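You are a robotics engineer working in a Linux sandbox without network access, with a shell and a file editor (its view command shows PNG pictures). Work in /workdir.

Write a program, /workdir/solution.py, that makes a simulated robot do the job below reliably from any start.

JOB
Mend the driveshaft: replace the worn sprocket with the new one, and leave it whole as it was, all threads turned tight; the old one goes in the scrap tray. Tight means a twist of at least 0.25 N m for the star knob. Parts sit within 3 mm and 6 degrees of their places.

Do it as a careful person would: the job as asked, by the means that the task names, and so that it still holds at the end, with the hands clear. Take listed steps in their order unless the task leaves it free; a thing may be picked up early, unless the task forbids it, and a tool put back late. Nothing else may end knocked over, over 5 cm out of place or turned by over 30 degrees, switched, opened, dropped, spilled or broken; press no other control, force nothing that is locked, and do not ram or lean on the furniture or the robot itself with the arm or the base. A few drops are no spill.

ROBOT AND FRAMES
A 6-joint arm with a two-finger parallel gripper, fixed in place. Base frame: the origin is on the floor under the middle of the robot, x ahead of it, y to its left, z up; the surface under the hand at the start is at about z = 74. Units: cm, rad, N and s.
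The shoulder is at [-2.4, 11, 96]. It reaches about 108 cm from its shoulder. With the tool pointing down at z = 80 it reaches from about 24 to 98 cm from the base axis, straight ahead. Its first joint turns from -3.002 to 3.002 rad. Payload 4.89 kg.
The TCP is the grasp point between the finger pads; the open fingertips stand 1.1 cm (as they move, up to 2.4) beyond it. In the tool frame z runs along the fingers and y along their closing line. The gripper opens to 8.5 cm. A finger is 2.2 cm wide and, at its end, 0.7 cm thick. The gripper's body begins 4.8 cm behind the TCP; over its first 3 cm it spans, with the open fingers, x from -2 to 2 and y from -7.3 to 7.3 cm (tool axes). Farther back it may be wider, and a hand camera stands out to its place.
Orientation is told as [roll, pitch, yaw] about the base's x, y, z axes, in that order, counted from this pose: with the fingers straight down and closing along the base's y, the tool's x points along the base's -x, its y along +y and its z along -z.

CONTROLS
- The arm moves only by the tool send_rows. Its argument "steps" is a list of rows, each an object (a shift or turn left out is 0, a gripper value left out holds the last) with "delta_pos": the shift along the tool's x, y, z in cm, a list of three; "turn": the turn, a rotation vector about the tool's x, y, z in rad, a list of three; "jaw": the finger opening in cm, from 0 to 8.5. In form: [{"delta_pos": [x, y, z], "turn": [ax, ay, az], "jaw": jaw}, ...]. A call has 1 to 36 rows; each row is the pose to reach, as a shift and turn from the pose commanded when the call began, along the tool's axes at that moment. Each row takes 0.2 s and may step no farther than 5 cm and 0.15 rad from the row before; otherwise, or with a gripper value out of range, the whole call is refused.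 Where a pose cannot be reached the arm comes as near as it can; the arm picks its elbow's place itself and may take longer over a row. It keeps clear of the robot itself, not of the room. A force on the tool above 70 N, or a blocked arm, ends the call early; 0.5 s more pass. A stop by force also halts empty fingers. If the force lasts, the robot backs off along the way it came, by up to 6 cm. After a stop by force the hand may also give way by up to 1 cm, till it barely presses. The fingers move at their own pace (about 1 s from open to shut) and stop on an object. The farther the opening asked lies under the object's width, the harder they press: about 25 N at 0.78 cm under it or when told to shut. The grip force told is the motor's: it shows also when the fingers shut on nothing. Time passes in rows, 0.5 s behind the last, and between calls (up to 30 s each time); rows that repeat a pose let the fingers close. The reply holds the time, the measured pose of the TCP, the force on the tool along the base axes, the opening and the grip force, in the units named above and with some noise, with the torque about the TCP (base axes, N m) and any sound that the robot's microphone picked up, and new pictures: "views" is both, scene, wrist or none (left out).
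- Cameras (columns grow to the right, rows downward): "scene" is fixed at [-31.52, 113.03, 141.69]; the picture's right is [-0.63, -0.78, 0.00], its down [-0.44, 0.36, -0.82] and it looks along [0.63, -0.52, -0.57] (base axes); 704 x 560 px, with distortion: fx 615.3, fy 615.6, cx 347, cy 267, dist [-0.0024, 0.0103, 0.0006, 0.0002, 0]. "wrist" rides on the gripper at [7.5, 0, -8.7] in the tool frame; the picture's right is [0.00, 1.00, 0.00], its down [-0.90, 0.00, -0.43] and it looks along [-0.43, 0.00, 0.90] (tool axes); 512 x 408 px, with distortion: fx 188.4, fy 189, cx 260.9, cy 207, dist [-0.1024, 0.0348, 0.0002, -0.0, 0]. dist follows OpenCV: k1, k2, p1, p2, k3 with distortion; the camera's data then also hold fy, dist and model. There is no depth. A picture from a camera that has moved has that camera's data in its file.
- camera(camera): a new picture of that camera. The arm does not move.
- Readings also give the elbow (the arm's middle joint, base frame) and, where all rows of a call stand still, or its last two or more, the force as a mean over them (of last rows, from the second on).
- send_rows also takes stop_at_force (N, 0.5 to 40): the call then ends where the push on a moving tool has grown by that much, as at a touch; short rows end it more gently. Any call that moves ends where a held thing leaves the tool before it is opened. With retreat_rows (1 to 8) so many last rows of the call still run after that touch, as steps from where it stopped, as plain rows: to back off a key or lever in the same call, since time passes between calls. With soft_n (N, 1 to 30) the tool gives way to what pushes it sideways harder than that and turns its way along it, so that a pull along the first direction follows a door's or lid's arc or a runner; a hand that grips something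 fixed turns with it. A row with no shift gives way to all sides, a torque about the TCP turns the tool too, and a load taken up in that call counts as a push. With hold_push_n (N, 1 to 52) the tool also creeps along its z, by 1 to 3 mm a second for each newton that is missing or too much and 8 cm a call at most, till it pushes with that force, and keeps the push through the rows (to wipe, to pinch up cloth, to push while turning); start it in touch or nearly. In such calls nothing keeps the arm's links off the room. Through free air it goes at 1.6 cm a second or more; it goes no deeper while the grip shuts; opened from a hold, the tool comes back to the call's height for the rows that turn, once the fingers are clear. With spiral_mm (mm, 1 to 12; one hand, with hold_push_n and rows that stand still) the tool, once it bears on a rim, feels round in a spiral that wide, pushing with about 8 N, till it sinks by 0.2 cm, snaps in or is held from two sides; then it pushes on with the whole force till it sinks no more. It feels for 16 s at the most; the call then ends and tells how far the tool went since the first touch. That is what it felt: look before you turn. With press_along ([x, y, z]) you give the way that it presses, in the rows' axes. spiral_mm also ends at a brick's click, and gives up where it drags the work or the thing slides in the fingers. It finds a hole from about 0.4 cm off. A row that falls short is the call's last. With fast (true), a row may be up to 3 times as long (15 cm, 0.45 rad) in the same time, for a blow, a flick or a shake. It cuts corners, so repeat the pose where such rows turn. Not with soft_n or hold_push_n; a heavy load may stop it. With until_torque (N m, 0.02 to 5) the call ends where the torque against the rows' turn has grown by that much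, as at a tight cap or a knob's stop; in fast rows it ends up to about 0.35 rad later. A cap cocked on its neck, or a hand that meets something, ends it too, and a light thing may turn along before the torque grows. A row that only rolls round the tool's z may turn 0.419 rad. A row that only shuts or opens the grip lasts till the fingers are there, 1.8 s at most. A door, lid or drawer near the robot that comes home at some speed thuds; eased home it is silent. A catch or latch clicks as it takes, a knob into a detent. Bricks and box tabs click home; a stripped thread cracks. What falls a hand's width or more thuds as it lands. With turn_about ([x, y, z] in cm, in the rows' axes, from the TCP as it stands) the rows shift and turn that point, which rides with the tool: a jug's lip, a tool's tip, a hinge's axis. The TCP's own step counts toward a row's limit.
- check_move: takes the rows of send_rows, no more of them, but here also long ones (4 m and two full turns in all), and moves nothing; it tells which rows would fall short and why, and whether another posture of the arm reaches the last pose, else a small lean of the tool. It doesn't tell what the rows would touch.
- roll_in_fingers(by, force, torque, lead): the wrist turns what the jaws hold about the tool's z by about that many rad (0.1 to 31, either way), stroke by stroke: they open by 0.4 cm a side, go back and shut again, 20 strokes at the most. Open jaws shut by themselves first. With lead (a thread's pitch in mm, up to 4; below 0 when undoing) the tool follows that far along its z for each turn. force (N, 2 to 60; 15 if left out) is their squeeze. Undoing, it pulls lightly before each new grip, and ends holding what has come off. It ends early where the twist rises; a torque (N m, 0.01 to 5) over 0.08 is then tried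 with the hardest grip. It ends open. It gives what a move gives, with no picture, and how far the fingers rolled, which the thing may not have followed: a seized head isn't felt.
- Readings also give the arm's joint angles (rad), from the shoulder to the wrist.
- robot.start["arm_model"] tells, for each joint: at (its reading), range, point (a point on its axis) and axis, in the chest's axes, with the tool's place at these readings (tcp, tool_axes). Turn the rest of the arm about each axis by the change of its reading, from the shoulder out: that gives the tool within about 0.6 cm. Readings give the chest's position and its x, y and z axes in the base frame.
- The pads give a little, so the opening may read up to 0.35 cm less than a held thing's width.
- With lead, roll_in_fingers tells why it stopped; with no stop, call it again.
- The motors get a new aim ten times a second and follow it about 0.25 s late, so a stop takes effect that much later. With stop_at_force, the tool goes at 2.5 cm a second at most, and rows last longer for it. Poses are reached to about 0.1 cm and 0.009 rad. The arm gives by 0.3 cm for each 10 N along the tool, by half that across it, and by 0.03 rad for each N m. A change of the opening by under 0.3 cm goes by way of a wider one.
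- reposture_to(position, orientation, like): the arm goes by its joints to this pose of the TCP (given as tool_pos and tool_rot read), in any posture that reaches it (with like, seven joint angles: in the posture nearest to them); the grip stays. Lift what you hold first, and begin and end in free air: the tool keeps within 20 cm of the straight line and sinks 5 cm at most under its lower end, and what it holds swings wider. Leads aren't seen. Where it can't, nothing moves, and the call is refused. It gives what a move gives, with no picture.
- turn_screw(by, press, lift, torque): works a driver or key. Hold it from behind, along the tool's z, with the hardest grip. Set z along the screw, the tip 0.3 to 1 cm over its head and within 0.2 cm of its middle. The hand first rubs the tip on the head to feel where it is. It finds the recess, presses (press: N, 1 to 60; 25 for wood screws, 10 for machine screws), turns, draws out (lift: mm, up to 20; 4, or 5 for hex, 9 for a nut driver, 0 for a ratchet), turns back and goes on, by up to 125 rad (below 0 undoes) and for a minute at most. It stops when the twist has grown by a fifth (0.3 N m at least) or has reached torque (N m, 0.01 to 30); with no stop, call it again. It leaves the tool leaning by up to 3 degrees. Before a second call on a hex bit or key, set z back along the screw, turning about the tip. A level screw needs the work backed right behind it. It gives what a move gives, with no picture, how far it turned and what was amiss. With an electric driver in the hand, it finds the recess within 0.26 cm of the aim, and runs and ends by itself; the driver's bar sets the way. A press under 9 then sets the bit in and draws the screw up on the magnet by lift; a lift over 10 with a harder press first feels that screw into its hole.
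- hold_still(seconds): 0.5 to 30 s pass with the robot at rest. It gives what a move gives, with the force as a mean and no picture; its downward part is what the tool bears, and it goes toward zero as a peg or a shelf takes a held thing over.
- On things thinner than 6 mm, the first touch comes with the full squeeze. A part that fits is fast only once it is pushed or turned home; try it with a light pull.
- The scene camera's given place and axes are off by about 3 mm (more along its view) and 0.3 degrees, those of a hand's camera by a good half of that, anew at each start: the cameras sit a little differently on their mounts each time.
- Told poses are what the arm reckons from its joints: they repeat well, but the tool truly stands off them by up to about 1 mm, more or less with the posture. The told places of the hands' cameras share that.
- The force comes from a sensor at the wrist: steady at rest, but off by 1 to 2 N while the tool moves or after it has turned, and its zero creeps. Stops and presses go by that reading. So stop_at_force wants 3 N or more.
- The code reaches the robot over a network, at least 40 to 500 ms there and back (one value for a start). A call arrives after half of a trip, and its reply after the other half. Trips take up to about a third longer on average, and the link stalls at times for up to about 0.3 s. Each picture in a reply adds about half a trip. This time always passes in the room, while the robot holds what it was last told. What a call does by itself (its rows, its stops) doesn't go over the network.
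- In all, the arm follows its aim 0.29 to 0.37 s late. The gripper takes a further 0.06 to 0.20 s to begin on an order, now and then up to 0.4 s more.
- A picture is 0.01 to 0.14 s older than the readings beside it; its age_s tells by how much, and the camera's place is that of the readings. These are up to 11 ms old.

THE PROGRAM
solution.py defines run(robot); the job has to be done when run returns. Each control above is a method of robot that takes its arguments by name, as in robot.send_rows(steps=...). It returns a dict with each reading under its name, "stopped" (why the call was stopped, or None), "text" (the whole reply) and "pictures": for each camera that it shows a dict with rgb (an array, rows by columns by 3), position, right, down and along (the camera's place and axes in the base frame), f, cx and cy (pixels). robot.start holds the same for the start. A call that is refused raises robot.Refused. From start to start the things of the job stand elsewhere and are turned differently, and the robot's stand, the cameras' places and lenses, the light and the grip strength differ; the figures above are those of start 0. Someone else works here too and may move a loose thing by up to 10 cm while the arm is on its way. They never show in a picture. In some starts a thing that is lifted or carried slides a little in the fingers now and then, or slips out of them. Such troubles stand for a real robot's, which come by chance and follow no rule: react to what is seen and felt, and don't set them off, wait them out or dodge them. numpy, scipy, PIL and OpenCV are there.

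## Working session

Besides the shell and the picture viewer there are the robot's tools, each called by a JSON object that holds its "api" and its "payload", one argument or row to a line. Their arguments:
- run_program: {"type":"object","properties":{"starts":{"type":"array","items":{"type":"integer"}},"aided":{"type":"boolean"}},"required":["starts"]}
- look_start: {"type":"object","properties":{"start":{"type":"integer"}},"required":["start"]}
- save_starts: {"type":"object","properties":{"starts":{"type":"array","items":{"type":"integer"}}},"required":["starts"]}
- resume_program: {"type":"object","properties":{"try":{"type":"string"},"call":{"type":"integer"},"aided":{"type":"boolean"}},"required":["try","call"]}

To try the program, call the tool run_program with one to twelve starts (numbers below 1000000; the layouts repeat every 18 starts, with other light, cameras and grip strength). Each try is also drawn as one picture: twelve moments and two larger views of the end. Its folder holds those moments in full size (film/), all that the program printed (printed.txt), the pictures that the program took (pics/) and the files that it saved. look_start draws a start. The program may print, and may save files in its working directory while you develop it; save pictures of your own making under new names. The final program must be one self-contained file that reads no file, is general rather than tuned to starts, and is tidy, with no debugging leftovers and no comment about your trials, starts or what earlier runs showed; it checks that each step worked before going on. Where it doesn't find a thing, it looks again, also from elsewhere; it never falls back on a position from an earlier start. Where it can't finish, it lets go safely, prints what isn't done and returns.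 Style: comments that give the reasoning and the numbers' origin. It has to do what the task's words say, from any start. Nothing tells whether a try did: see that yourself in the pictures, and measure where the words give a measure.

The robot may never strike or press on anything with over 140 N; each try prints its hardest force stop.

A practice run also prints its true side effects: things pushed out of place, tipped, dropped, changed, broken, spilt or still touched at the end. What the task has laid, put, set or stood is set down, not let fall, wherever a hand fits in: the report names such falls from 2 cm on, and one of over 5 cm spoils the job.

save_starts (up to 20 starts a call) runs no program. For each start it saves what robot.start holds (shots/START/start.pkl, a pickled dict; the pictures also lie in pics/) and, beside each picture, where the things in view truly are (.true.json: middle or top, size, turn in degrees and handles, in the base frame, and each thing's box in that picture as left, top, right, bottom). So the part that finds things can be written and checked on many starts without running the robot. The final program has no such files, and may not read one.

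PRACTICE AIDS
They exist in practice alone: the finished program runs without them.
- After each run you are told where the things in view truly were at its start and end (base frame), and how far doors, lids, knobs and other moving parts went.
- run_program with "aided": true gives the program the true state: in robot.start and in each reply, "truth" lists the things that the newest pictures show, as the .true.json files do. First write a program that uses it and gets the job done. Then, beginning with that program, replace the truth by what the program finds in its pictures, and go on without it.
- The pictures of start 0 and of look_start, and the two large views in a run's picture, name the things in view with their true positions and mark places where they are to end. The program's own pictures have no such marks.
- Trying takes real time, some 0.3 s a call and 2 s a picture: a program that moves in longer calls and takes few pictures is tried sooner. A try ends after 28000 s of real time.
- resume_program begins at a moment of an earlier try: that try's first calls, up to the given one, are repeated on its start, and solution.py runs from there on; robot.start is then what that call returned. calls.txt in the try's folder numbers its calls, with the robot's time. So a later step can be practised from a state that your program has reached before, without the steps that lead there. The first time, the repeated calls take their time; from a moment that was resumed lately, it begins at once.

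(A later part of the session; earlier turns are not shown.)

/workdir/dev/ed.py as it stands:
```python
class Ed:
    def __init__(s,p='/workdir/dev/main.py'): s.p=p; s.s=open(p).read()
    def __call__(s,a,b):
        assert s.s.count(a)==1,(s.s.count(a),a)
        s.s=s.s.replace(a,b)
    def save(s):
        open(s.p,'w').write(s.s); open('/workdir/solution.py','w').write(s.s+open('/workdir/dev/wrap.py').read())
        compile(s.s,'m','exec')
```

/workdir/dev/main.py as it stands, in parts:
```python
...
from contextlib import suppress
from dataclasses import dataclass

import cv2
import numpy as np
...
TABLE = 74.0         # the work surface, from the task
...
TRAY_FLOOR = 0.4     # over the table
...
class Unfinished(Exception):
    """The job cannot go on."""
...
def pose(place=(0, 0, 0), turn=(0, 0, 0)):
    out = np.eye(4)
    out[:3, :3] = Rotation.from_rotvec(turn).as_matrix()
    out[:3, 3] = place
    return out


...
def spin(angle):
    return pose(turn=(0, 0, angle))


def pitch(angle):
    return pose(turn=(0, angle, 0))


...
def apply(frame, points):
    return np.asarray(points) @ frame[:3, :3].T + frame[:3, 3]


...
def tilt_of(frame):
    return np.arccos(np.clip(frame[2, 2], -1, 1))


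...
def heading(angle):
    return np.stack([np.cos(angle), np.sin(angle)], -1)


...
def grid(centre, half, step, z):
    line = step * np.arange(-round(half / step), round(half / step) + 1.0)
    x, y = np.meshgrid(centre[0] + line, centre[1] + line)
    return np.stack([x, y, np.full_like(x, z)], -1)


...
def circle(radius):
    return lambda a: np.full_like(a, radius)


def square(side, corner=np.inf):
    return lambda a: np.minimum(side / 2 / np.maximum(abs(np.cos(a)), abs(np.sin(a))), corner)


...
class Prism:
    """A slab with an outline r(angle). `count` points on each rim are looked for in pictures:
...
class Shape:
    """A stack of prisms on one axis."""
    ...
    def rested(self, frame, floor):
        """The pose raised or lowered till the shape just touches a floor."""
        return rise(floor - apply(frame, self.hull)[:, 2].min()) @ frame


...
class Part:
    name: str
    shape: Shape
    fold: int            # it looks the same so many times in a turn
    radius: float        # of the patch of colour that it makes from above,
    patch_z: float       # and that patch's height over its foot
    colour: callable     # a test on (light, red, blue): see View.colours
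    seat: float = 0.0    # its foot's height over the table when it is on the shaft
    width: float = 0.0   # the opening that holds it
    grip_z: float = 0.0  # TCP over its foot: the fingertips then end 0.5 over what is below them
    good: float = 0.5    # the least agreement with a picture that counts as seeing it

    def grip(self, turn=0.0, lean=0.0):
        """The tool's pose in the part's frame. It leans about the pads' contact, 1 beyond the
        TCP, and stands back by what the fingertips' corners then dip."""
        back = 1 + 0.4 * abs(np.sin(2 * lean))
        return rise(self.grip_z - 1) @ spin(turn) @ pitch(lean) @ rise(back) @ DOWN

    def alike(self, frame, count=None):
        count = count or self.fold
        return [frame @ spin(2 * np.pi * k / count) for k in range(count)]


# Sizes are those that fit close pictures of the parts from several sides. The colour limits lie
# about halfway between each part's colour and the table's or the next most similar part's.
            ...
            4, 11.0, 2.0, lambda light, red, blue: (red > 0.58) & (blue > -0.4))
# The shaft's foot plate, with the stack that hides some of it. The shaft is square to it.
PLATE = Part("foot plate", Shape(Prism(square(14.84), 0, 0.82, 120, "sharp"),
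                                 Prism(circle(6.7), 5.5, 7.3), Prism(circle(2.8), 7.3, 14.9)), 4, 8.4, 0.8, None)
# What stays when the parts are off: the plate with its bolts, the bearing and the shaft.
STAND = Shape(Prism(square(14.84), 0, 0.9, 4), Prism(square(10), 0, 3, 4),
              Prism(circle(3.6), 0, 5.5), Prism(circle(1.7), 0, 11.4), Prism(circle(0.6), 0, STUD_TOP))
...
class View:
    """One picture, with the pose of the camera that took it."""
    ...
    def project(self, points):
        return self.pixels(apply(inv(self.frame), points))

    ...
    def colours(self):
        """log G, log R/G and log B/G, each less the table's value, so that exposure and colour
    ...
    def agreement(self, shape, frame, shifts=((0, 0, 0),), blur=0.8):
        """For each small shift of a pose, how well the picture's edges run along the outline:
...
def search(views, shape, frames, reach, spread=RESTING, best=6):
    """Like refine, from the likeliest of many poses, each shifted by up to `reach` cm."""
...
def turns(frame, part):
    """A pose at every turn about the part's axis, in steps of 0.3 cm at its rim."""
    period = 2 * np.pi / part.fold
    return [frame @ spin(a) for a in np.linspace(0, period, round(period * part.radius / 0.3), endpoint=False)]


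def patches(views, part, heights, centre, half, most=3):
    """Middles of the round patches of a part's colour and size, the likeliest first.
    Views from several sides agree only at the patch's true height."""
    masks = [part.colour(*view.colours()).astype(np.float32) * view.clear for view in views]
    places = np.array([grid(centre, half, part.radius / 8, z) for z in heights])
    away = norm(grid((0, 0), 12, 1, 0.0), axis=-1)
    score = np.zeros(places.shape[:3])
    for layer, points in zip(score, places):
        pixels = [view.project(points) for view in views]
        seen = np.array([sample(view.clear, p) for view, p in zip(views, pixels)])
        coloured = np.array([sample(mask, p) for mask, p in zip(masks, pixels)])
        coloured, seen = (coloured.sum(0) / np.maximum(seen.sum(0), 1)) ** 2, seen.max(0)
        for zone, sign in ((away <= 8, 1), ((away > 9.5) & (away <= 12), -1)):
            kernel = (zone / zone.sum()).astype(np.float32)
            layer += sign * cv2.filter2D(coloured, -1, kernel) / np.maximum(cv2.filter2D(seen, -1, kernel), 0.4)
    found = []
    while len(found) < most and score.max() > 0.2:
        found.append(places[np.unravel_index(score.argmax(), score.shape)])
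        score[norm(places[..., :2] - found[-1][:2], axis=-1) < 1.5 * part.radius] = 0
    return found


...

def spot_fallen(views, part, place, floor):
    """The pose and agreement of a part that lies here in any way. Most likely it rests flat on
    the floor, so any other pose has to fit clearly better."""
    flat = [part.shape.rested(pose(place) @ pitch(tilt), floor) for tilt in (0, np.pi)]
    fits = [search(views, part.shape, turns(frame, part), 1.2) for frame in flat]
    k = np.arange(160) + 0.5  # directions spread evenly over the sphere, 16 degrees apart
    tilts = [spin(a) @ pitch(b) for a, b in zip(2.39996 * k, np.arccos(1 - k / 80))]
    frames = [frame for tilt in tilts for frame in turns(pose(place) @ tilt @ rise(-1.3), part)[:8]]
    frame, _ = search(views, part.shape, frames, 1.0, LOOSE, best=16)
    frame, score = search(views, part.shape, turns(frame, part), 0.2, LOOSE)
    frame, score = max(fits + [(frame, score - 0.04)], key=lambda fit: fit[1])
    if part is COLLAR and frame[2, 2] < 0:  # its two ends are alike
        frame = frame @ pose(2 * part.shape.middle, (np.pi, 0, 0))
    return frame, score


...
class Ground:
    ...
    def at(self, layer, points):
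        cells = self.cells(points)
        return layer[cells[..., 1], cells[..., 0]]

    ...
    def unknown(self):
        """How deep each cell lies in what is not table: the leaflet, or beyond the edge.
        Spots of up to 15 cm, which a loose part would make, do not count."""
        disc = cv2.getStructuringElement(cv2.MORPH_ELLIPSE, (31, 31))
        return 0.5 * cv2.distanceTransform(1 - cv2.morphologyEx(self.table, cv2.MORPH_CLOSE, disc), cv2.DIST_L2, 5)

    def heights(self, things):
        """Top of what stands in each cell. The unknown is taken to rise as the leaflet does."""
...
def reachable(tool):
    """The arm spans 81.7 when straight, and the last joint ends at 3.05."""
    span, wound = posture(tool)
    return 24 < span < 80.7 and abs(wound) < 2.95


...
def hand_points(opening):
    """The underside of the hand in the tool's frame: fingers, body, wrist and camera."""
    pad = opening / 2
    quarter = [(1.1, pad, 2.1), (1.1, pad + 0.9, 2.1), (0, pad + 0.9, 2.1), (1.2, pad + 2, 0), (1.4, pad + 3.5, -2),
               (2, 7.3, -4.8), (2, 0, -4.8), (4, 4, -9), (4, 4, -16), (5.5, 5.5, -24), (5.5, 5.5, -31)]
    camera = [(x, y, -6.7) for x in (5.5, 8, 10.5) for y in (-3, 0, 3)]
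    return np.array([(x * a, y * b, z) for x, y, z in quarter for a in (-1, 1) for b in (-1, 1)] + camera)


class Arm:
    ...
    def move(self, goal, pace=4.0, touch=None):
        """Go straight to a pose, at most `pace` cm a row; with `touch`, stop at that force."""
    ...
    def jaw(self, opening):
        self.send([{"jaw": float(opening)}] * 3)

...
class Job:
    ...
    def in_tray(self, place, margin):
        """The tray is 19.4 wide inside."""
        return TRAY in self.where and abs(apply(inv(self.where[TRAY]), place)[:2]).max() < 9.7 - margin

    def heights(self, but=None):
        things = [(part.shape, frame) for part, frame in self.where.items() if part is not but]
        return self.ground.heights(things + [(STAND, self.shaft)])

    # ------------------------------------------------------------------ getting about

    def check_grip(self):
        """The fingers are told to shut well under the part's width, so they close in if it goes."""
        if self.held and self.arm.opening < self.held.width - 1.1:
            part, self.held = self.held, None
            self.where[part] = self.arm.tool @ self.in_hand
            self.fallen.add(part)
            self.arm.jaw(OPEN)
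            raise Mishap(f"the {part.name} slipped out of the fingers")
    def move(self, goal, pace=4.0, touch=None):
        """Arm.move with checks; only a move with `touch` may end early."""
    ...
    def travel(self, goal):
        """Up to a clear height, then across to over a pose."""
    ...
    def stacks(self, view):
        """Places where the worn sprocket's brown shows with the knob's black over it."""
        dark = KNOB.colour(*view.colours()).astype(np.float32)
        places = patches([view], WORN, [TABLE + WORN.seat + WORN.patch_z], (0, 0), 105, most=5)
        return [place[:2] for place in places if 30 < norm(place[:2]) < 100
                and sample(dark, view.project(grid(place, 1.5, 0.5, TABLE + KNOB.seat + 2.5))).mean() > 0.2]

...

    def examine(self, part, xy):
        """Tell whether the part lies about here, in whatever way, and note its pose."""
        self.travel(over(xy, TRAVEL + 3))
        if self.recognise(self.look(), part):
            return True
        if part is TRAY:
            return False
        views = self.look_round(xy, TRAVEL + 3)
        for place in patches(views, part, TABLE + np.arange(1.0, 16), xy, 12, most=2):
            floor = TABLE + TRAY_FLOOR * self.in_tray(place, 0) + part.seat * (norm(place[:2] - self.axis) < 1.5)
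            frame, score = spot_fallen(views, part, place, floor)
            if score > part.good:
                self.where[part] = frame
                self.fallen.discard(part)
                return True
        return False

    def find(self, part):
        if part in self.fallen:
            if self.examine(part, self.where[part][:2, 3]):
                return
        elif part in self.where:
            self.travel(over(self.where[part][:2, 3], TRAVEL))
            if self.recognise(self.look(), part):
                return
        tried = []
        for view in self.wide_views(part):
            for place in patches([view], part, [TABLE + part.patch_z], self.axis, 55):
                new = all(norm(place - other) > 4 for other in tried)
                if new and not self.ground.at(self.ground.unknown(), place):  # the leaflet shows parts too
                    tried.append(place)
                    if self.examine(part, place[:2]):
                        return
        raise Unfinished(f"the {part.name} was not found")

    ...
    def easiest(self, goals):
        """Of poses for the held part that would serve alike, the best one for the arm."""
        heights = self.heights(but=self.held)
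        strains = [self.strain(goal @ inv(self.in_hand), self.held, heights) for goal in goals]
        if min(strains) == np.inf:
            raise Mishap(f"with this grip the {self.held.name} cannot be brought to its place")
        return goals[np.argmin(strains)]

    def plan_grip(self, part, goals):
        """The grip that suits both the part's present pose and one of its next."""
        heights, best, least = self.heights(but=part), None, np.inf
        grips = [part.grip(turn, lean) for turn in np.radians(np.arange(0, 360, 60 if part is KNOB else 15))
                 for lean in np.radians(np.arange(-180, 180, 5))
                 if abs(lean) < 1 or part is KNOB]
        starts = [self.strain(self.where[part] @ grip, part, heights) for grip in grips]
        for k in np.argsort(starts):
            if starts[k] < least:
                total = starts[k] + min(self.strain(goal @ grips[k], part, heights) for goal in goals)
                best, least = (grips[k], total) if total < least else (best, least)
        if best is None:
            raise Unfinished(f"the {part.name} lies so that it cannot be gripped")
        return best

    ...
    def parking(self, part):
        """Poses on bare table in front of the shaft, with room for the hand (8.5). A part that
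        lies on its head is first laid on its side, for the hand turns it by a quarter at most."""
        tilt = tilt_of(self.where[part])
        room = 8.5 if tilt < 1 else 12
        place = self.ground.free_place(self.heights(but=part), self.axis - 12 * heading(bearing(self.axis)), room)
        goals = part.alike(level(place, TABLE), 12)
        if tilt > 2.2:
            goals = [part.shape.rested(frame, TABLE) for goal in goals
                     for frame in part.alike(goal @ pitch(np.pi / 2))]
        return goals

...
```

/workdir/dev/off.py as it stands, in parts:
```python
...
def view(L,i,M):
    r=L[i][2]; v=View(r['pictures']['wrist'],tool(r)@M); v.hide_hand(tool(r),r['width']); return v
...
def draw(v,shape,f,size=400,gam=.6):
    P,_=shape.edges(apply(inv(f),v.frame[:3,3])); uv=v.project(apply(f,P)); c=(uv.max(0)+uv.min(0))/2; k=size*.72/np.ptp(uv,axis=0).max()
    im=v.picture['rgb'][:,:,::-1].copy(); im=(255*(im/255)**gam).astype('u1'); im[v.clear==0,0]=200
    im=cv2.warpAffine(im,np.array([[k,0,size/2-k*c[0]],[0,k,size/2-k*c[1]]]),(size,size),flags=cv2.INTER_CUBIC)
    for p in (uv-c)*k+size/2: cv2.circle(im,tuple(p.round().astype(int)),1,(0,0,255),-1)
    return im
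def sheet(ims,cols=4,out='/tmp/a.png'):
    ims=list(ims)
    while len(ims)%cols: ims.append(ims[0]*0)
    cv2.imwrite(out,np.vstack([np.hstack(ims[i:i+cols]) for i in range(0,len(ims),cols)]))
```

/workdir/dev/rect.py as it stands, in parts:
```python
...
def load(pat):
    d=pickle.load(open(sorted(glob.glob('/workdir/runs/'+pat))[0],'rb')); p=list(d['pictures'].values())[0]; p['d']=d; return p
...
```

View /tmp/a.png

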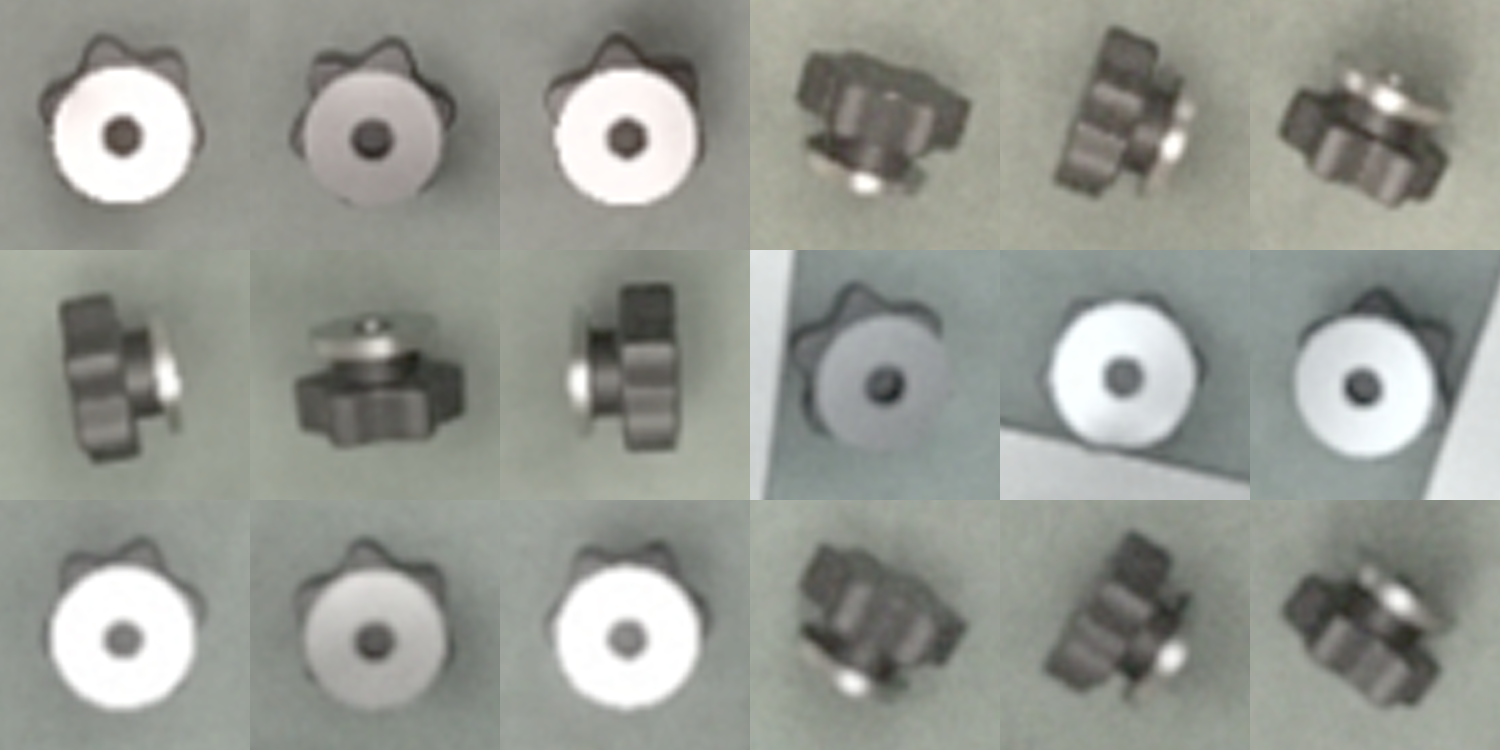

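```bash
cd /workdir && python - <<'E'
import sys; sys.path.insert(0,'dev')
from ed import Ed
rep=Ed()
rep("    colour: callable     # a test on (light, red, blue): see View.colours\n","    colours: tuple       # tests for that patch: see below\n")
a=rep.s.index("# Sizes are those that fit"); b=rep.s.index("# The shaft's foot plate, with")
rep.s=rep.s[:a]+'''# Tests on View.colours. The limits lie about halfway between each colour and the next most
# similar one on the table. The table itself is green, so grey has more red and blue than it.

def grey(light, red, blue):
    return (red < 0.3) & (red + blue > 0.08)


def black(light, red, blue):
    return (light < -0.5) & grey(light, red, blue)


def white(light, red, blue):
    return (light > 0.25) & (red < 0.25) & (blue > -0.12)


def brass(light, red, blue):
    return (blue < -0.4) & (red < 0.7)


def brown(light, red, blue):
    return (blue < -0.12) & (red > 0.13) & (red < 0.55)


def scarlet(light, red, blue):
    return (red > 0.58) & (blue > -0.4)


# Sizes are those that fit close pictures of the parts from several sides.
KNOB = Part("star knob", Shape(Prism(star, 1.38, 2.8, 96), Prism(circle(1.3), 0.3, 1.38),
                               Prism(circle(1.92), 0, 0.3, 32), Prism(circle(0.53), 0, 1.5, 12, "bore")),
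            6, 2.3, 2.1, (black, grey), seat=11.9, width=4.44, grip_z=2.7)  # its underside is steel
COLLAR = Part("spacer collar", Shape(Prism(circle(2.14), 0, 1.98, 48), Prism(square(2.52), 0, 2, 40, "bore")),
              4, 2.2, 1.3, (brass,), seat=9.9, width=4.37, grip_z=2.65)
HUB, BORE = Prism(circle(2.57), 1.8, 4.3, 48, "sharp"), Prism(square(2.51), 0, 4.4, 48, "bore")
NEW = Part("new sprocket", Shape(Prism(teeth, 0, 1.8, 160, "sharp"), HUB, BORE),
           4, 6.0, 1.8, (white,), seat=5.5, width=5.11, grip_z=4.55, good=0.42)
WORN = Part("worn sprocket", Shape(Prism(worn_teeth, 0, 1.8, 160, "sharp"), HUB, BORE),
            4, 5.9, 1.8, (brown,), seat=5.5, width=5.11, grip_z=4.55, good=0.4)
TRAY = Part("scrap tray", Shape(Prism(square(20.1, 13.7), 0, 3.0, 120, "sharp")), 4, 11.0, 2.0, (scarlet,))
'''+rep.s[b:]
rep("4, 8.4, 0.8, None)","4, 8.4, 0.8, ())")
rep("dark = KNOB.colour(*view.colours())","dark = black(*view.colours())")
rep("""    masks = [part.colour(*view.colours()).astype(np.float32) * view.clear for view in views]
    places = np.array([grid(centre, half, part.radius / 8, z) for z in heights])
""","""    masks = [[colour(*view.colours()) * view.clear for view in views] for colour in part.colours]
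    places = np.array([grid(centre, half, part.radius / 8, z) for z in heights for _ in masks])
""")
rep("for layer, points in zip(score, places):","for layer, points, marked in zip(score, places, cycle(masks)):")
rep("for mask, p in zip(masks, pixels)]","for mask, p in zip(marked, pixels)]")
rep("from dataclasses import dataclass\n","from dataclasses import dataclass\nfrom itertools import cycle\n")
a=rep.s.index("def spot_fallen"); b=rep.s.index("    k = np.arange(160)")
rep.s=rep.s[:a]+'''def spot_fallen(views, part, place, floor):
    """The pose and agreement of a part that lies here in any way. Most likely it rests on the
    floor, on its foot, head or side, so any other pose has to fit clearly better."""
    def resting(turn):
        return part.shape.rested(pose(place) @ turn @ pose(-part.shape.middle), floor)

    fits = [search(views, part.shape, turns(resting(pitch(tilt)), part), 1.2) for tilt in (0, np.pi)]
    fits.append(search(views, part.shape, [resting(spin(a) @ ON_SIDE) for a in np.arange(0, 6.2, 0.15)], 1.2))
'''+rep.s[b:]
rep("""def square(side, corner=np.inf):""","""def square(side, corner=np.inf):""")
rep("""# What stays when the parts are off""","""ON_SIDE = pitch(np.pi / 2) @ spin(np.pi / 6)  # the knob then rests on two lobes
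# What stays when the parts are off""")
rep.save()
E
cat > dev/t2.py <<'E'
import os; os.environ['OMP_NUM_THREADS']=os.environ['OPENBLAS_NUM_THREADS']='1'
import sys,time,pickle; sys.path.insert(0,'dev')
from off import *
from multiprocessing import Pool
cv2.setNumThreads(1)
C=[c for c in pickle.load(open('/tmp/drops.pkl','rb')) if len(sys.argv)<2 or any(a in c[2] for a in sys.argv[1:])]
def job(j):
    run,I,name,VV,t,axis=C[j]; c=np.array(t['centre']); t0=time.time(); part=[p for p in (KNOB,COLLAR,WORN,NEW) if p.name==name][0]
    V=[]
    for p,f,cl in VV: v=View(p,f); v.clear=cl.astype('f4'); V.append(v)
    P=patches(V,part,TABLE+np.arange(1.,16),c[:2]+2,12,most=3); h={KNOB:2.9,COLLAR:2}.get(part,4.4)
    s='%s %s %s z%.1f d%.0f tilt %d | '%(run[9:],I[0],part.name[:4],c[2]-74,norm(c[:2]-axis),t['tilt'])
    for k,p in enumerate(P):
        f,sc=spot_fallen(V,part,p,TABLE+part.seat*(norm(p[:2]-axis)<1.5))
        if sc>part.good: return s+'p%d %.1f err %.2f tilt %.0f sc %.2f %.0fs'%(k,norm(p-c),norm(apply(f,(0,0,h/2))-c),np.degrees(tilt_of(f)),sc,time.time()-t0)
        s+='(%.1f %.2f) '%(norm(p-c),sc)
    return s+'NONE'
with Pool() as p:
    for s in sorted(p.map(job,range(len(C))),key=lambda s:s.split()[2]): print(s)
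E
time python dev/t2.py knob collar
```

```text
0 123 spac z1.0 d12 tilt 180 | p0 0.1 err 0.04 tilt 0 sc 0.92 20s
11 107 spac z12.2 d1 tilt 28 | p0 0.2 err 0.05 tilt 27 sc 0.86 27s
11 123 spac z1.0 d16 tilt 180 | p0 0.1 err 0.03 tilt 0 sc 0.94 20s
14 127 spac z1.0 d22 tilt 180 | p0 0.5 err 0.05 tilt 0 sc 0.94 19s
16 111 spac z10.9 d0 tilt 0 | p0 1.1 err 0.04 tilt 0 sc 0.94 19s
16 127 spac z1.0 d17 tilt 180 | p0 0.1 err 0.07 tilt 0 sc 0.94 13s
17 112 spac z1.0 d22 tilt 180 | p0 1.0 err 0.04 tilt 0 sc 0.94 12s
2 130 spac z11.9 d0 tilt 22 | p0 0.2 err 0.05 tilt 19 sc 0.81 15s
3 129 spac z1.0 d18 tilt 180 | p0 0.4 err 0.09 tilt 0 sc 0.93 11s
6 131 spac z3.0 d8 tilt 31 | p0 0.1 err 0.21 tilt 32 sc 0.71 12s
9 130 spac z1.0 d25 tilt 180 | p0 0.1 err 0.04 tilt 0 sc 0.95 14s
1 92 star z1.4 d14 tilt 180 | p0 0.6 err 0.08 tilt 180 sc 0.75 24s
12 97 star z2.2 d22 tilt 90 | (0.2 0.49) (14.3 0.43) (17.0 0.39) NONE
14 104 star z2.2 d25 tilt 90 | p0 0.3 err 0.26 tilt 58 sc 0.56 23s
15 92 star z1.9 d10 tilt 168 | p0 0.3 err 0.10 tilt 167 sc 0.67 24s
17 89 star z1.4 d13 tilt 180 | p0 0.6 err 0.09 tilt 180 sc 0.73 18s
2 90 star z14.3 d0 tilt 0 | p0 0.7 err 0.06 tilt 0 sc 0.79 25s
2 106 star z1.4 d15 tilt 180 | p0 0.6 err 0.06 tilt 180 sc 0.78 16s
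3 92 star z2.2 d16 tilt 90 | p0 0.8 err 0.07 tilt 90 sc 0.58 16s
6 97 star z2.2 d10 tilt 90 | (20.9 0.14) p1 9.9 err 8.78 tilt 100 sc 0.50 46s
real	3m58.185s
user	7m29.202s
sys	0m1.667s
```

```bash
cd /workdir && cat > /tmp/v.py <<'E'
import sys,re,os,pickle; sys.path.insert(0,'dev')
from off import *
C=[c for c in pickle.load(open('/tmp/drops.pkl','rb')) if 'knob' in c[2] and c[4]['tilt']==90]
ims=[]
for run,I,name,VV,t,axis in C:
    V=[]
    for p,f,cl in VV: v=View(p,f); v.clear=cl.astype('f4'); V.append(v)
    part=KNOB; place=np.array(t['centre'])
    def resting(turn): return part.shape.rested(pose(place) @ turn @ pose(-part.shape.middle), TABLE)
    f,sc=search(V, part.shape, [resting(spin(a) @ ON_SIDE) for a in np.arange(0, 6.2, 0.15)], 1.2)
    print(run,t,apply(f,part.shape.middle),sc,[v.agreement(part.shape,f) for v in V])
    ims+=[draw(v,part.shape,f,260) for v in V]
sheet(ims,6)
E
python /tmp/v.py
```

```text
011_start12 {'name': 'star knob', 'centre': [26.1, 45.4, 76.2], 'size': [5.0, 4.5, 2.9], 'yaw': 39.0, 'tilt': 90, 'foot_top_z': [72.9, 79.5]} [26.11 45.38 76.18] 0.47279950687540556 [array([0.6]), array([0.25]), array([0.56])]
011_start14 {'name': 'star knob', 'centre': [21.4, 58.0, 76.2], 'size': [5.0, 4.5, 2.9], 'yaw': -14.0, 'tilt': 90, 'foot_top_z': [74.0, 78.5]} [21.34 58.04 76.18] 0.5440690052585272 [array([0.52]), array([0.66]), array([0.46])]
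011_start3 {'name': 'star knob', 'centre': [30.1, 50.4, 76.2], 'size': [5.0, 4.5, 2.9], 'yaw': 26.0, 'tilt': 90, 'foot_top_z': [72.9, 79.5]} [30.12 50.5  76.18] 0.5789031345610461 [array([0.59]), array([0.56]), array([0.59])]
011_start6 {'name': 'star knob', 'centre': [36.6, 49.7, 76.2], 'size': [5.0, 4.5, 2.9], 'yaw': -167.0, 'tilt': 90, 'foot_top_z': [72.9, 79.5]} [36.52 49.74 76.18] 0.5221867582604159 [array([0.45]), array([0.6]), array([0.52])]
```

View /tmp/a.png

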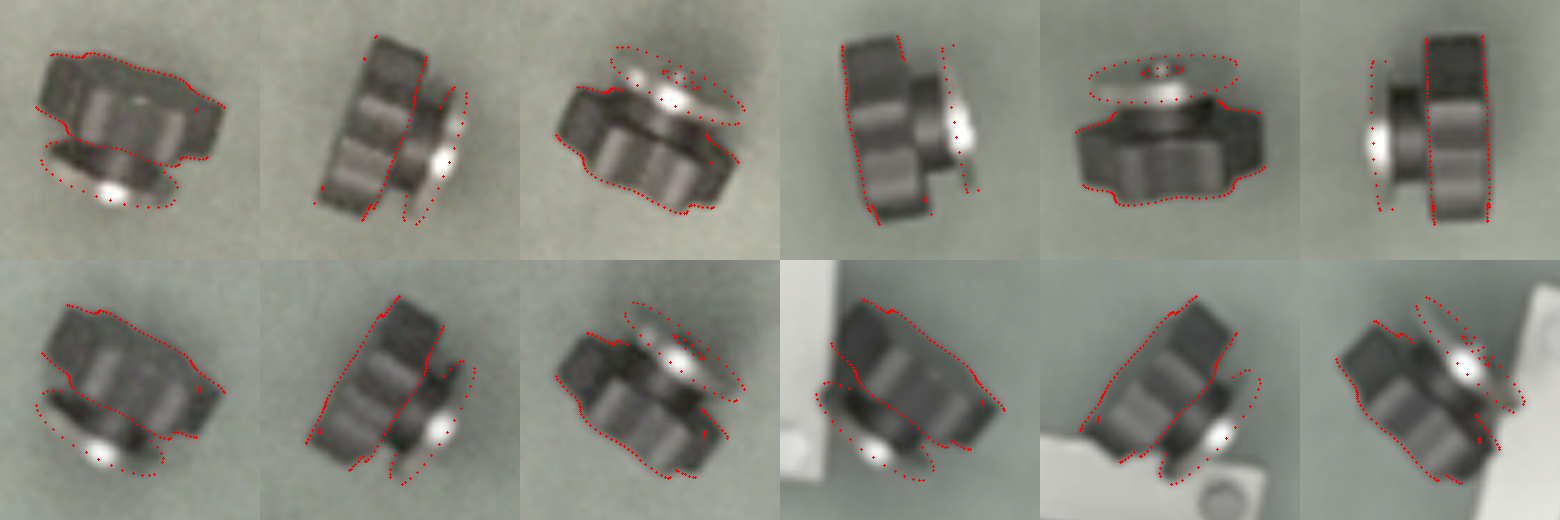

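```bash
cd /workdir && cat > /tmp/v.py <<'E'
import sys,re,os,pickle; sys.path.insert(0,'dev')
from off import *
C=[c for c in pickle.load(open('/tmp/drops.pkl','rb')) if 'knob' in c[2] and c[0]=='011_start6']
ims=[]
for run,I,name,VV,t,axis in C:
    V=[]
    for p,f,cl in VV: v=View(p,f); v.clear=cl.astype('f4'); V.append(v)
    c=np.array(t['centre']); print(c,axis,patches(V,KNOB,TABLE+np.arange(1.,16),c[:2]+2,12,most=8))
    for v in V:
        ims.append(v.picture['rgb'][:,:,::-1])
    for v in V:
        col=v.colours(); uv=v.project(c).astype(int); print(col[:,uv[1],uv[0]])
        ims.append(np.dstack([black(*col)*255,grey(*col)*120,(1-v.clear)*255]).astype('u1'))
sheet(ims,3)
E
python /tmp/v.py
```

```text
[36.6 49.7 76.2] [46.3 53.4] [array([50.67, 39.62, 88.  ]), array([45.79, 45.95, 76.  ]), array([36.88, 49.4 , 76.  ]), array([38.89, 53.71, 77.  ]), array([42.62, 48.83, 75.  ]), array([50.67, 63.78, 87.  ]), array([50.67, 59.75, 89.  ]), array([50.67, 47.96, 85.  ])]
[-1.13  0.1   0.07]
[-1.24  0.12  0.08]
[-1.17  0.1   0.07]
```

View /tmp/a.png

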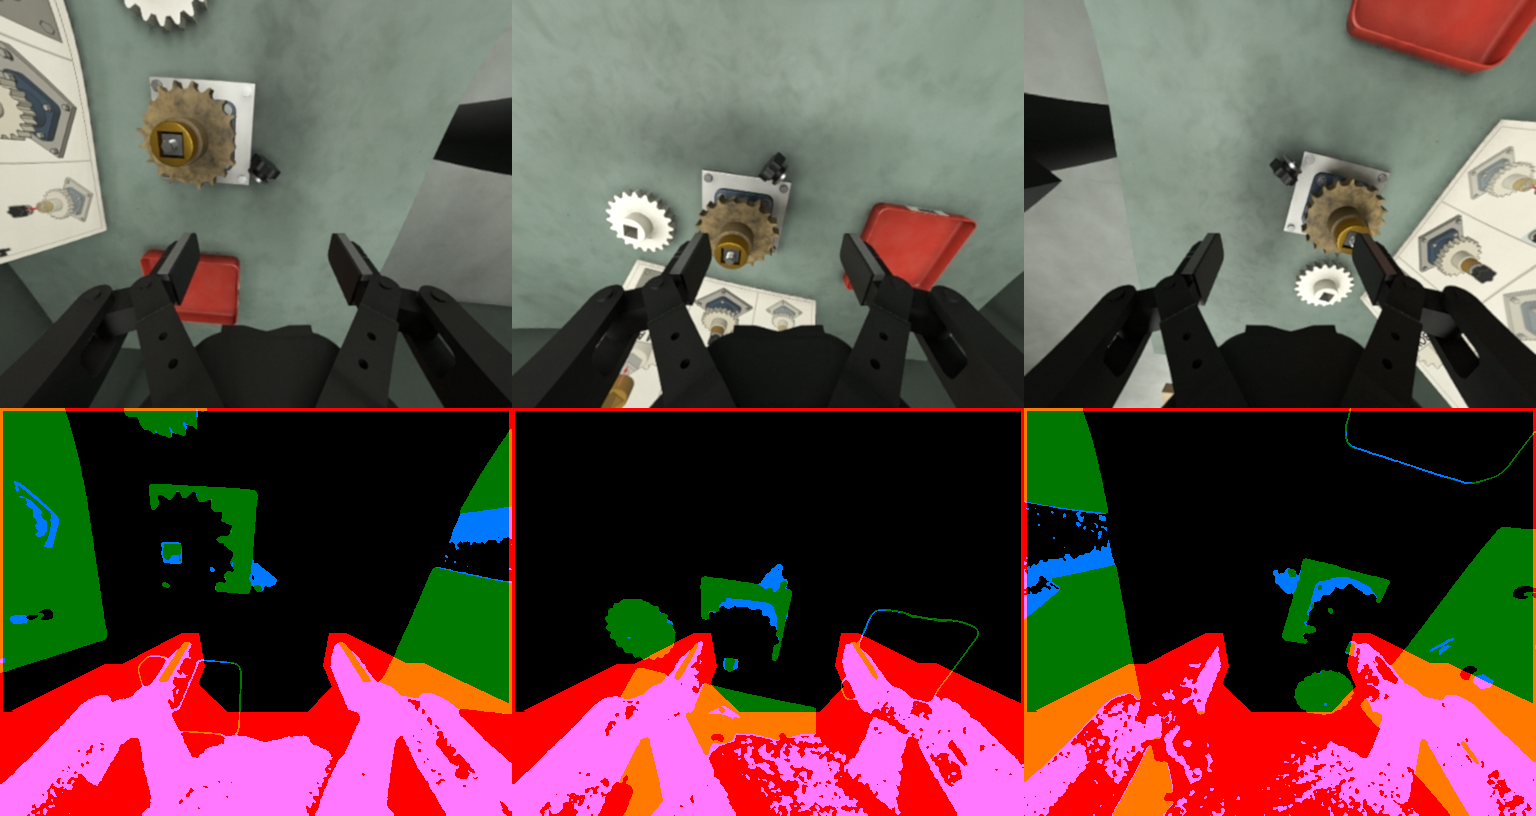

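```bash
cd /workdir && python - <<'E'
import sys; sys.path.insert(0,'dev')
from ed import Ed
rep=Ed()
rep("from itertools import cycle\n","")
a=rep.s.index("def patches("); b=rep.s.index("    away = norm(grid((0, 0), 12")
rep.s=rep.s[:a]+'''def patches(views, colour, radius, heights, centre, half, most=3):
    """Middles of the round patches of a colour and size, the likeliest first.
    Views from several sides agree only at the patch's true height."""
    masks = [colour(*view.colours()) * view.clear for view in views]
    places = np.array([grid(centre, half, radius / 8, z) for z in heights])
'''+rep.s[b:]
rep("for layer, points, marked in zip(score, places, cycle(masks)):","for layer, points in zip(score, places):")
rep("for mask, p in zip(marked, pixels)]","for mask, p in zip(masks, pixels)]")
rep("< 1.5 * part.radius] = 0","< 1.5 * radius] = 0")
rep("patches([view], part, [foot_z + part.patch_z], centre, half)","patches([view], part.colours[0], part.radius, [foot_z + part.patch_z], centre, half)")
rep("patches([view], WORN, [TABLE","patches([view], brown, WORN.radius, [TABLE")
rep("    colours: tuple       # tests for that patch: see below\n","    colours: tuple       # tests for that patch, and for its underside if that differs\n")
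rep("  # its underside is steel\n","\n")
rep("""        for place in patches(views, part, TABLE + np.arange(1.0, 16), xy, 12, most=2):
            floor = TABLE + TRAY_FLOOR * self.in_tray(place, 0) + part.seat * (norm(place[:2] - self.axis) < 1.5)
            frame, score = spot_fallen(views, part, place, floor)
            if score > part.good:
                self.where[part] = frame
                self.fallen.discard(part)
                return True
        return False
""","""        for underside, colour in enumerate(part.colours):
            for place in patches(views, colour, part.radius, TABLE + np.arange(1.0, 16), xy, 12):
                floor = part.seat if norm(place[:2] - self.axis) < 1.5 else TRAY_FLOOR * self.in_tray(place, 0)
                frame, score = spot_fallen(views, part, place, TABLE + floor)
                if score > part.good and (tilt_of(frame) > 2 or not underside):
                    self.where[part] = frame
                    self.fallen.discard(part)
                    return True
        return False
""")
rep("""            for place in patches([view], part, [TABLE + part.patch_z], self.axis, 55):
                new = all(norm(place - other) > 4 for other in tried)
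                if new and not self.ground.at(self.ground.unknown(), place):  # the leaflet shows parts too
                    tried.append(place)
                    if self.examine(part, place[:2]):
                        return
""","""            for colour in part.colours:
                for place in patches([view], colour, part.radius, [TABLE + part.patch_z], self.axis, 55):
                    on_table = not self.ground.at(self.ground.unknown(), place)  # the leaflet shows parts too
                    if on_table and all(norm(place - other) > 4 for other in tried):
                        tried.append(place)
                        if self.examine(part, place[:2]):
                            return
""")
rep("""    return fitted, np.mean([view.agreement(shape, fitted)[0] for view in views])
""","""    allowance = 0.12 * (abs(fitted[2, 2]) < 0.2)  # on its side, a part shows fewer of its rims clearly
    return fitted, np.mean([view.agreement(shape, fitted)[0] for view in views]) + allowance
""")
rep.save()
E
python - <<'E'
s=open('/workdir/dev/t2.py').read()
s=s.replace("P=patches(V,part,TABLE+np.arange(1.,16),c[:2]+2,12,most=3)","P=[(u,p) for u,col in enumerate(part.colours) for p in patches(V,col,part.radius,TABLE+np.arange(1.,16),c[:2]+2,12)]").replace("for k,p in enumerate(P)","for k,(u,p) in enumerate(P)").replace("if sc>part.good:","if sc>part.good and (tilt_of(f)>2 or not u):")
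open('/workdir/dev/t2.py','w').write(s)
E
time python dev/t2.py knob
```

```text
1 92 star z1.4 d14 tilt 180 | (11.3 0.44) p1 0.6 err 0.08 tilt 180 sc 0.75 33s
12 97 star z2.2 d22 tilt 90 | p0 0.5 err 0.07 tilt 90 sc 0.59 17s
14 104 star z2.2 d25 tilt 90 | p0 0.9 err 0.35 tilt 92 sc 0.69 17s
15 92 star z1.9 d10 tilt 168 | p0 0.3 err 0.10 tilt 167 sc 0.67 16s
17 89 star z1.4 d13 tilt 180 | p0 0.6 err 0.09 tilt 180 sc 0.73 17s
2 90 star z14.3 d0 tilt 0 | p0 0.7 err 0.06 tilt 0 sc 0.79 23s
2 106 star z1.4 d15 tilt 180 | (11.3 0.47) p1 0.6 err 0.06 tilt 180 sc 0.78 36s
3 92 star z2.2 d16 tilt 90 | p0 1.0 err 0.07 tilt 90 sc 0.70 18s
6 97 star z2.2 d10 tilt 90 | p0 0.5 err 0.07 tilt 90 sc 0.64 18s
real	1m44.428s
user	3m13.719s
sys	0m0.474s
```

```bash
cd /workdir && cat > dev/inject.py <<'E'

# ---- development only: lets parts go on purpose, to exercise the recovery
_park=Job.park; _left={KNOB:2,COLLAR:2}; _rng=[None]
def _drop(self,part,tilt):
    rng=_rng[0]; a=rng.uniform(0,6.28); t=self.arm.tool
    goal=pose(t[:3,3],np.r_[heading(a)*tilt,0])@pose(-t[:3,3])@t
    if reachable(goal): self.arm.move(goal)
    print('INJECT',part.name,'%.1f'%tilt)
    self.arm.jaw(part.width+1); self.arm.jaw(part.width-1.6); self.check_grip()
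def park(self,part):
    if _rng[0] is None: _rng[0]=np.random.default_rng(int(_log.start['pictures']['wrist']['rgb'].sum()))
    if _left.get(part) and tilt_of(self.where[part])<0.3:
        _left[part]-=1
        self.travel(self.easiest(self.parking(part)) @ inv(self.in_hand))
        _drop(self,part,_rng[0].choice([0.1,0.4,0.8]))
    return _park(self,part)
Job.park=park
_steps=Job.steps
Job.steps=lambda self:_steps(self)[:3]
E
cat dev/main.py dev/wrap.py dev/inject.py > solution.py; (python dev/t2.py sprocket > /tmp/t2s.txt 2>&1 &)
```

```text
(no output)
```

{"api": "run_program", "payload": {
  "starts": [0,1,3,4,5,8],
  "aided": true
}}

```text
start 0: the program ran to its end; ended at 232 s after 101 calls; force stops 0; side effects: none; picture: runs/016_start0/film.png
truly, at the start (base frame, cm): new sprocket middle [36.5, 43.2, 76.2], turned 131.0 degrees; spacer collar middle [39.2, 60.5, 84.9], turned -45.0 degrees; star knob middle [39.2, 60.5, 87.3], turned -45.0 degrees; worn sprocket middle [39.2, 60.5, 81.7], turned -45.0 degrees; scrap tray top [18.4, 86.3, 74.4], turned -45.0 degrees
truly, at the end (base frame, cm): new sprocket middle [36.5, 43.2, 76.2], turned 131.0 degrees; spacer collar middle [39.2, 60.5, 84.9], turned -45.0 degrees; star knob middle [31.5, 79.4, 75.4], turned -175.0 degrees; worn sprocket middle [39.2, 60.5, 81.7], turned -45.0 degrees; scrap tray top [18.4, 86.3, 74.4], turned -45.0 degrees

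start 1: the program ran to its end; ended at 230 s after 101 calls; force stops 0; side effects: none; picture: runs/016_start1/film.png
truly, at the start (base frame, cm): new sprocket middle [48.8, 39.2, 76.2], turned 102.0 degrees; spacer collar middle [35.7, 56.9, 84.9], turned -45.0 degrees; star knob middle [35.7, 56.9, 87.3], turned -45.0 degrees; worn sprocket middle [35.7, 56.9, 81.7], turned -45.0 degrees; scrap tray top [14.8, 82.7, 74.4], turned -45.0 degrees
truly, at the end (base frame, cm): new sprocket middle [48.8, 39.2, 76.2], turned 102.0 degrees; spacer collar middle [35.7, 56.9, 84.9], turned -45.0 degrees; star knob middle [11.2, 39.8, 76.2], turned 102.0 degrees; worn sprocket middle [35.7, 56.9, 81.7], turned -45.0 degrees; scrap tray top [14.8, 82.7, 74.4], turned -45.0 degrees

start 3: the program ran to its end; ended at 237 s after 97 calls; force stops 0; side effects: none; picture: runs/016_start3/film.png
truly, at the start (base frame, cm): new sprocket middle [70.8, 37.2, 76.2], turned -14.0 degrees; spacer collar middle [46.3, 53.4, 84.9], turned -45.0 degrees; star knob middle [46.3, 53.4, 87.3], turned -45.0 degrees; worn sprocket middle [46.3, 53.4, 81.7], turned -45.0 degrees; scrap tray top [25.5, 79.2, 74.4], turned -45.0 degrees
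truly, at the end (base frame, cm): new sprocket middle [70.8, 37.2, 76.2], turned -14.0 degrees; spacer collar middle [46.3, 53.4, 84.9], turned -45.0 degrees; star knob middle [28.0, 64.1, 76.2], turned -23.0 degrees; worn sprocket middle [46.3, 53.4, 81.7], turned -45.0 degrees; scrap tray top [25.4, 79.3, 74.4], turned -45.0 degrees

start 4: the program ran to its end; ended at 229 s after 99 calls; force stops 0; side effects: none; picture: runs/016_start4/film.png
truly, at the start (base frame, cm): new sprocket middle [70.8, 54.5, 76.2], turned -113.0 degrees; spacer collar middle [53.4, 67.5, 84.9], turned -45.0 degrees; star knob middle [53.4, 67.5, 87.3], turned -45.0 degrees; worn sprocket middle [53.4, 67.5, 81.7], turned -45.0 degrees; scrap tray top [32.5, 93.3, 74.4], turned -45.0 degrees
truly, at the end (base frame, cm): new sprocket middle [70.8, 54.5, 76.2], turned -113.0 degrees; spacer collar middle [53.4, 67.5, 84.9], turned -45.0 degrees; star knob middle [63.8, 40.3, 75.4], turned -61.0 degrees; worn sprocket middle [53.4, 67.5, 81.7], turned -45.0 degrees; scrap tray top [32.5, 93.3, 74.4], turned -45.0 degrees

start 5: the program ran to its end; ended at 233 s after 97 calls; force stops 0; side effects: none; picture: runs/016_start5/film.png
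truly, at the start (base frame, cm): new sprocket middle [60.8, 65.2, 76.2], turned 22.0 degrees; spacer collar middle [39.3, 67.5, 84.9], turned -45.0 degrees; star knob middle [39.3, 67.5, 87.3], turned -45.0 degrees; worn sprocket middle [39.3, 67.5, 81.7], turned -45.0 degrees; scrap tray top [18.4, 93.3, 74.4], turned -45.0 degrees
truly, at the end (base frame, cm): new sprocket middle [60.8, 65.2, 76.2], turned 22.0 degrees; spacer collar middle [39.3, 67.5, 84.9], turned -45.0 degrees; star knob middle [37.7, 35.7, 75.4], turned -112.0 degrees; worn sprocket middle [39.3, 67.5, 81.7], turned -45.0 degrees; scrap tray top [18.4, 93.3, 74.4], turned -45.0 degrees

start 8: the program ran to its end; ended at 225 s after 98 calls; force stops 0; side effects: none; picture: runs/016_start8/film.png
truly, at the start (base frame, cm): new sprocket middle [67.7, 41.4, 76.2], turned -51.0 degrees; spacer collar middle [53.4, 60.4, 84.9], turned -45.0 degrees; star knob middle [53.4, 60.4, 87.3], turned -45.0 degrees; worn sprocket middle [53.4, 60.4, 81.7], turned -45.0 degrees; scrap tray top [32.5, 86.3, 74.4], turned -45.0 degrees
truly, at the end (base frame, cm): new sprocket middle [67.7, 41.4, 76.2], turned -51.0 degrees; spacer collar middle [53.4, 60.4, 84.9], turned -45.0 degrees; star knob middle [30.4, 52.7, 76.2], turned 163.0 degrees; worn sprocket middle [53.4, 60.4, 81.7], turned -45.0 degrees; scrap tray top [32.5, 86.3, 74.4], turned -45.0 degrees
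```

```bash
cd /workdir && cat > dev/inj.sh <<'E'
for d in runs/$1_*; do echo "== $d"; grep '^[A-Z]\|spot_fallen' $d/printed.txt | awk '/spot_fallen/{s=$0; sub(/.*score /,"",s); if(s+0>b){b=s+0;l=s}; next} {if(l)print "     "l; l="";b=0; print}' | sed 's/Trying again: the //' | cut -c1-150 | uniq -c | sed 's/^ *1 //' | grep -v 'slipped out' ; done
E
sh dev/inj.sh 016
```

```text
== runs/016_start0
INJECT star knob 0.8
     0.63 [35.08 60.06 73.43] y-134.7 t99.6 | true [31.5, 79.4, 75.4] foot 74.0 y-175.0 t180
Stopped: the star knob lies so that it cannot be gripped. Not done: take the star knob off; take the spacer collar off.
== runs/016_start1
INJECT star knob 0.1
     0.57 [33.68 52.91 75.65] y-159.9 t113.4 | true [11.2, 39.8, 76.2] foot 74.0 y102.0 t90
Stopped: the star knob lies so that it cannot be gripped. Not done: take the star knob off; take the spacer collar off.
== runs/016_start3
INJECT star knob 0.8
     0.57 [45.27 50.94 76.84] y-136.2 t115.7 | true [28.0, 64.1, 76.2] foot 72.9 y-23.0 t90
Stopped: the star knob lies so that it cannot be gripped. Not done: take the star knob off; take the spacer collar off.
== runs/016_start4
INJECT star knob 0.4
     0.59 [51.33 63.3  75.72] y-143.2 t96.5 | true [63.8, 40.3, 75.4] foot 74.0 y-61.0 t180
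Stopped: the star knob lies so that it cannot be gripped. Not done: take the star knob off; take the spacer collar off.
== runs/016_start5
INJECT star knob 0.4
     0.61 [37.62 63.52 74.62] y-167.0 t121.3 | true [37.7, 35.7, 75.4] foot 74.0 y-112.0 t180
Stopped: the star knob lies so that it cannot be gripped. Not done: take the star knob off; take the spacer collar off.
== runs/016_start8
INJECT star knob 0.4
     0.73 [29.97 51.3  76.18] y73.3 t90.0 | true [30.4, 52.7, 76.2] foot 74.0 y163.0 t90
Stopped: the star knob lies so that it cannot be gripped. Not done: take the star knob off; take the spacer collar off.
```

```bash
cd /workdir && python - <<'E'
import sys; sys.path.insert(0,'dev')
from ed import Ed
rep=Ed()
rep("""        TCP, and stands back by what the fingertips' corners then dip.\"\"\"
        back = 1 + 0.4 * abs(np.sin(2 * lean))
""","""        TCP, and stands back by what the fingertips' corners then dip. On an upturned knob that
        contact is 0.6 nearer to the table.\"\"\"
        back = 1 + 0.4 * abs(np.sin(2 * lean)) + 0.6 * (np.cos(lean) < 0)
""")
rep("""    # ------------------------------------------------------------------ getting about
""","""    def floor(self, part, place):
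        \"\"\"The height of what would bear the part there.\"\"\"
        if norm(place[:2] - self.axis) < 1.5:
            return TABLE + part.seat
        return self.ground.at(self.ground.heights([(STAND, self.shaft)]), place) + TRAY_FLOOR * self.in_tray(place, 0)

    # ------------------------------------------------------------------ getting about
""")
rep("""    def examine(self, part, xy):
""","""    def candidates(self, views, part, heights, centre, half):
        \"\"\"Patches of the part's colours, each with whether it would be the underside. The bearing
        is dark too and the leaflet shows parts, so patches within those do not count.\"\"\"
        return [(place, underside) for underside, colour in enumerate(part.colours)
                for place in patches(views, colour, part.radius, heights, centre, half, most=4)
                if place[2] > self.floor(part, place)]

    def examine(self, part, xy):
""")
a=rep.s.index("        for underside, colour in enumerate(part.colours):\n            for place in patches(views"); b=rep.s.index("    def find(self, part):")
rep.s=rep.s[:a]+'''        for place, underside in self.candidates(views, part, TABLE + np.arange(1.0, 16), xy, 12):
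            frame, score = spot_fallen(views, part, place, self.floor(part, place))
            middle = apply(frame, part.shape.middle)
            possible = middle[2] > self.floor(part, middle) + 0.5 and (tilt_of(frame) > 2 or not underside)
            if possible and score > part.good + 0.05:  # among so many poses, some fit by chance
                self.where[part] = frame
                self.fallen.discard(part)
                return True
        return False

'''+rep.s[b:]
a=rep.s.index("            for colour in part.colours:\n                for place in patches([view]"); b=rep.s.index('        raise Unfinished(f"the {part.name} was not found")')
rep.s=rep.s[:a]+'''            for place, _ in self.candidates([view], part, [TABLE + part.patch_z], self.axis, 55):
                if all(norm(place - other) > 4 for other in tried):
                    tried.append(place)
                    if self.examine(part, place[:2]):
                        return
'''+rep.s[b:]
rep("""        grips = [part.grip(turn, lean) for turn in np.radians(np.arange(0, 360, 60 if part is KNOB else 15))
                 for lean in np.radians(np.arange(-180, 180, 5))
                 if abs(lean) < 1 or part is KNOB]
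""","""        ways, leans = np.arange(0, 360, 15), np.arange(-55, 60, 5)
        if part is KNOB:  # upright it is held over two pairs of lobes, else from tip to tip
            ways, leans = np.arange(0, 360, 60) + 30 * (tilt_of(self.where[part]) > 1), np.arange(-180, 180, 5)
        grips = [part.grip(turn, lean) for turn in np.radians(ways) for lean in np.radians(leans)]
""")
rep("part.alike(goal @ pitch(np.pi / 2))]","part.alike(goal @ ON_SIDE)]")
rep("camera = [(x, y, -6.7)","camera = [(x, y, -5.7)")
rep.save()
E
cat dev/main.py dev/wrap.py dev/inject.py > solution.py; cat /tmp/t2s.txt | cut -c1-110
```

```text
(no output)
```

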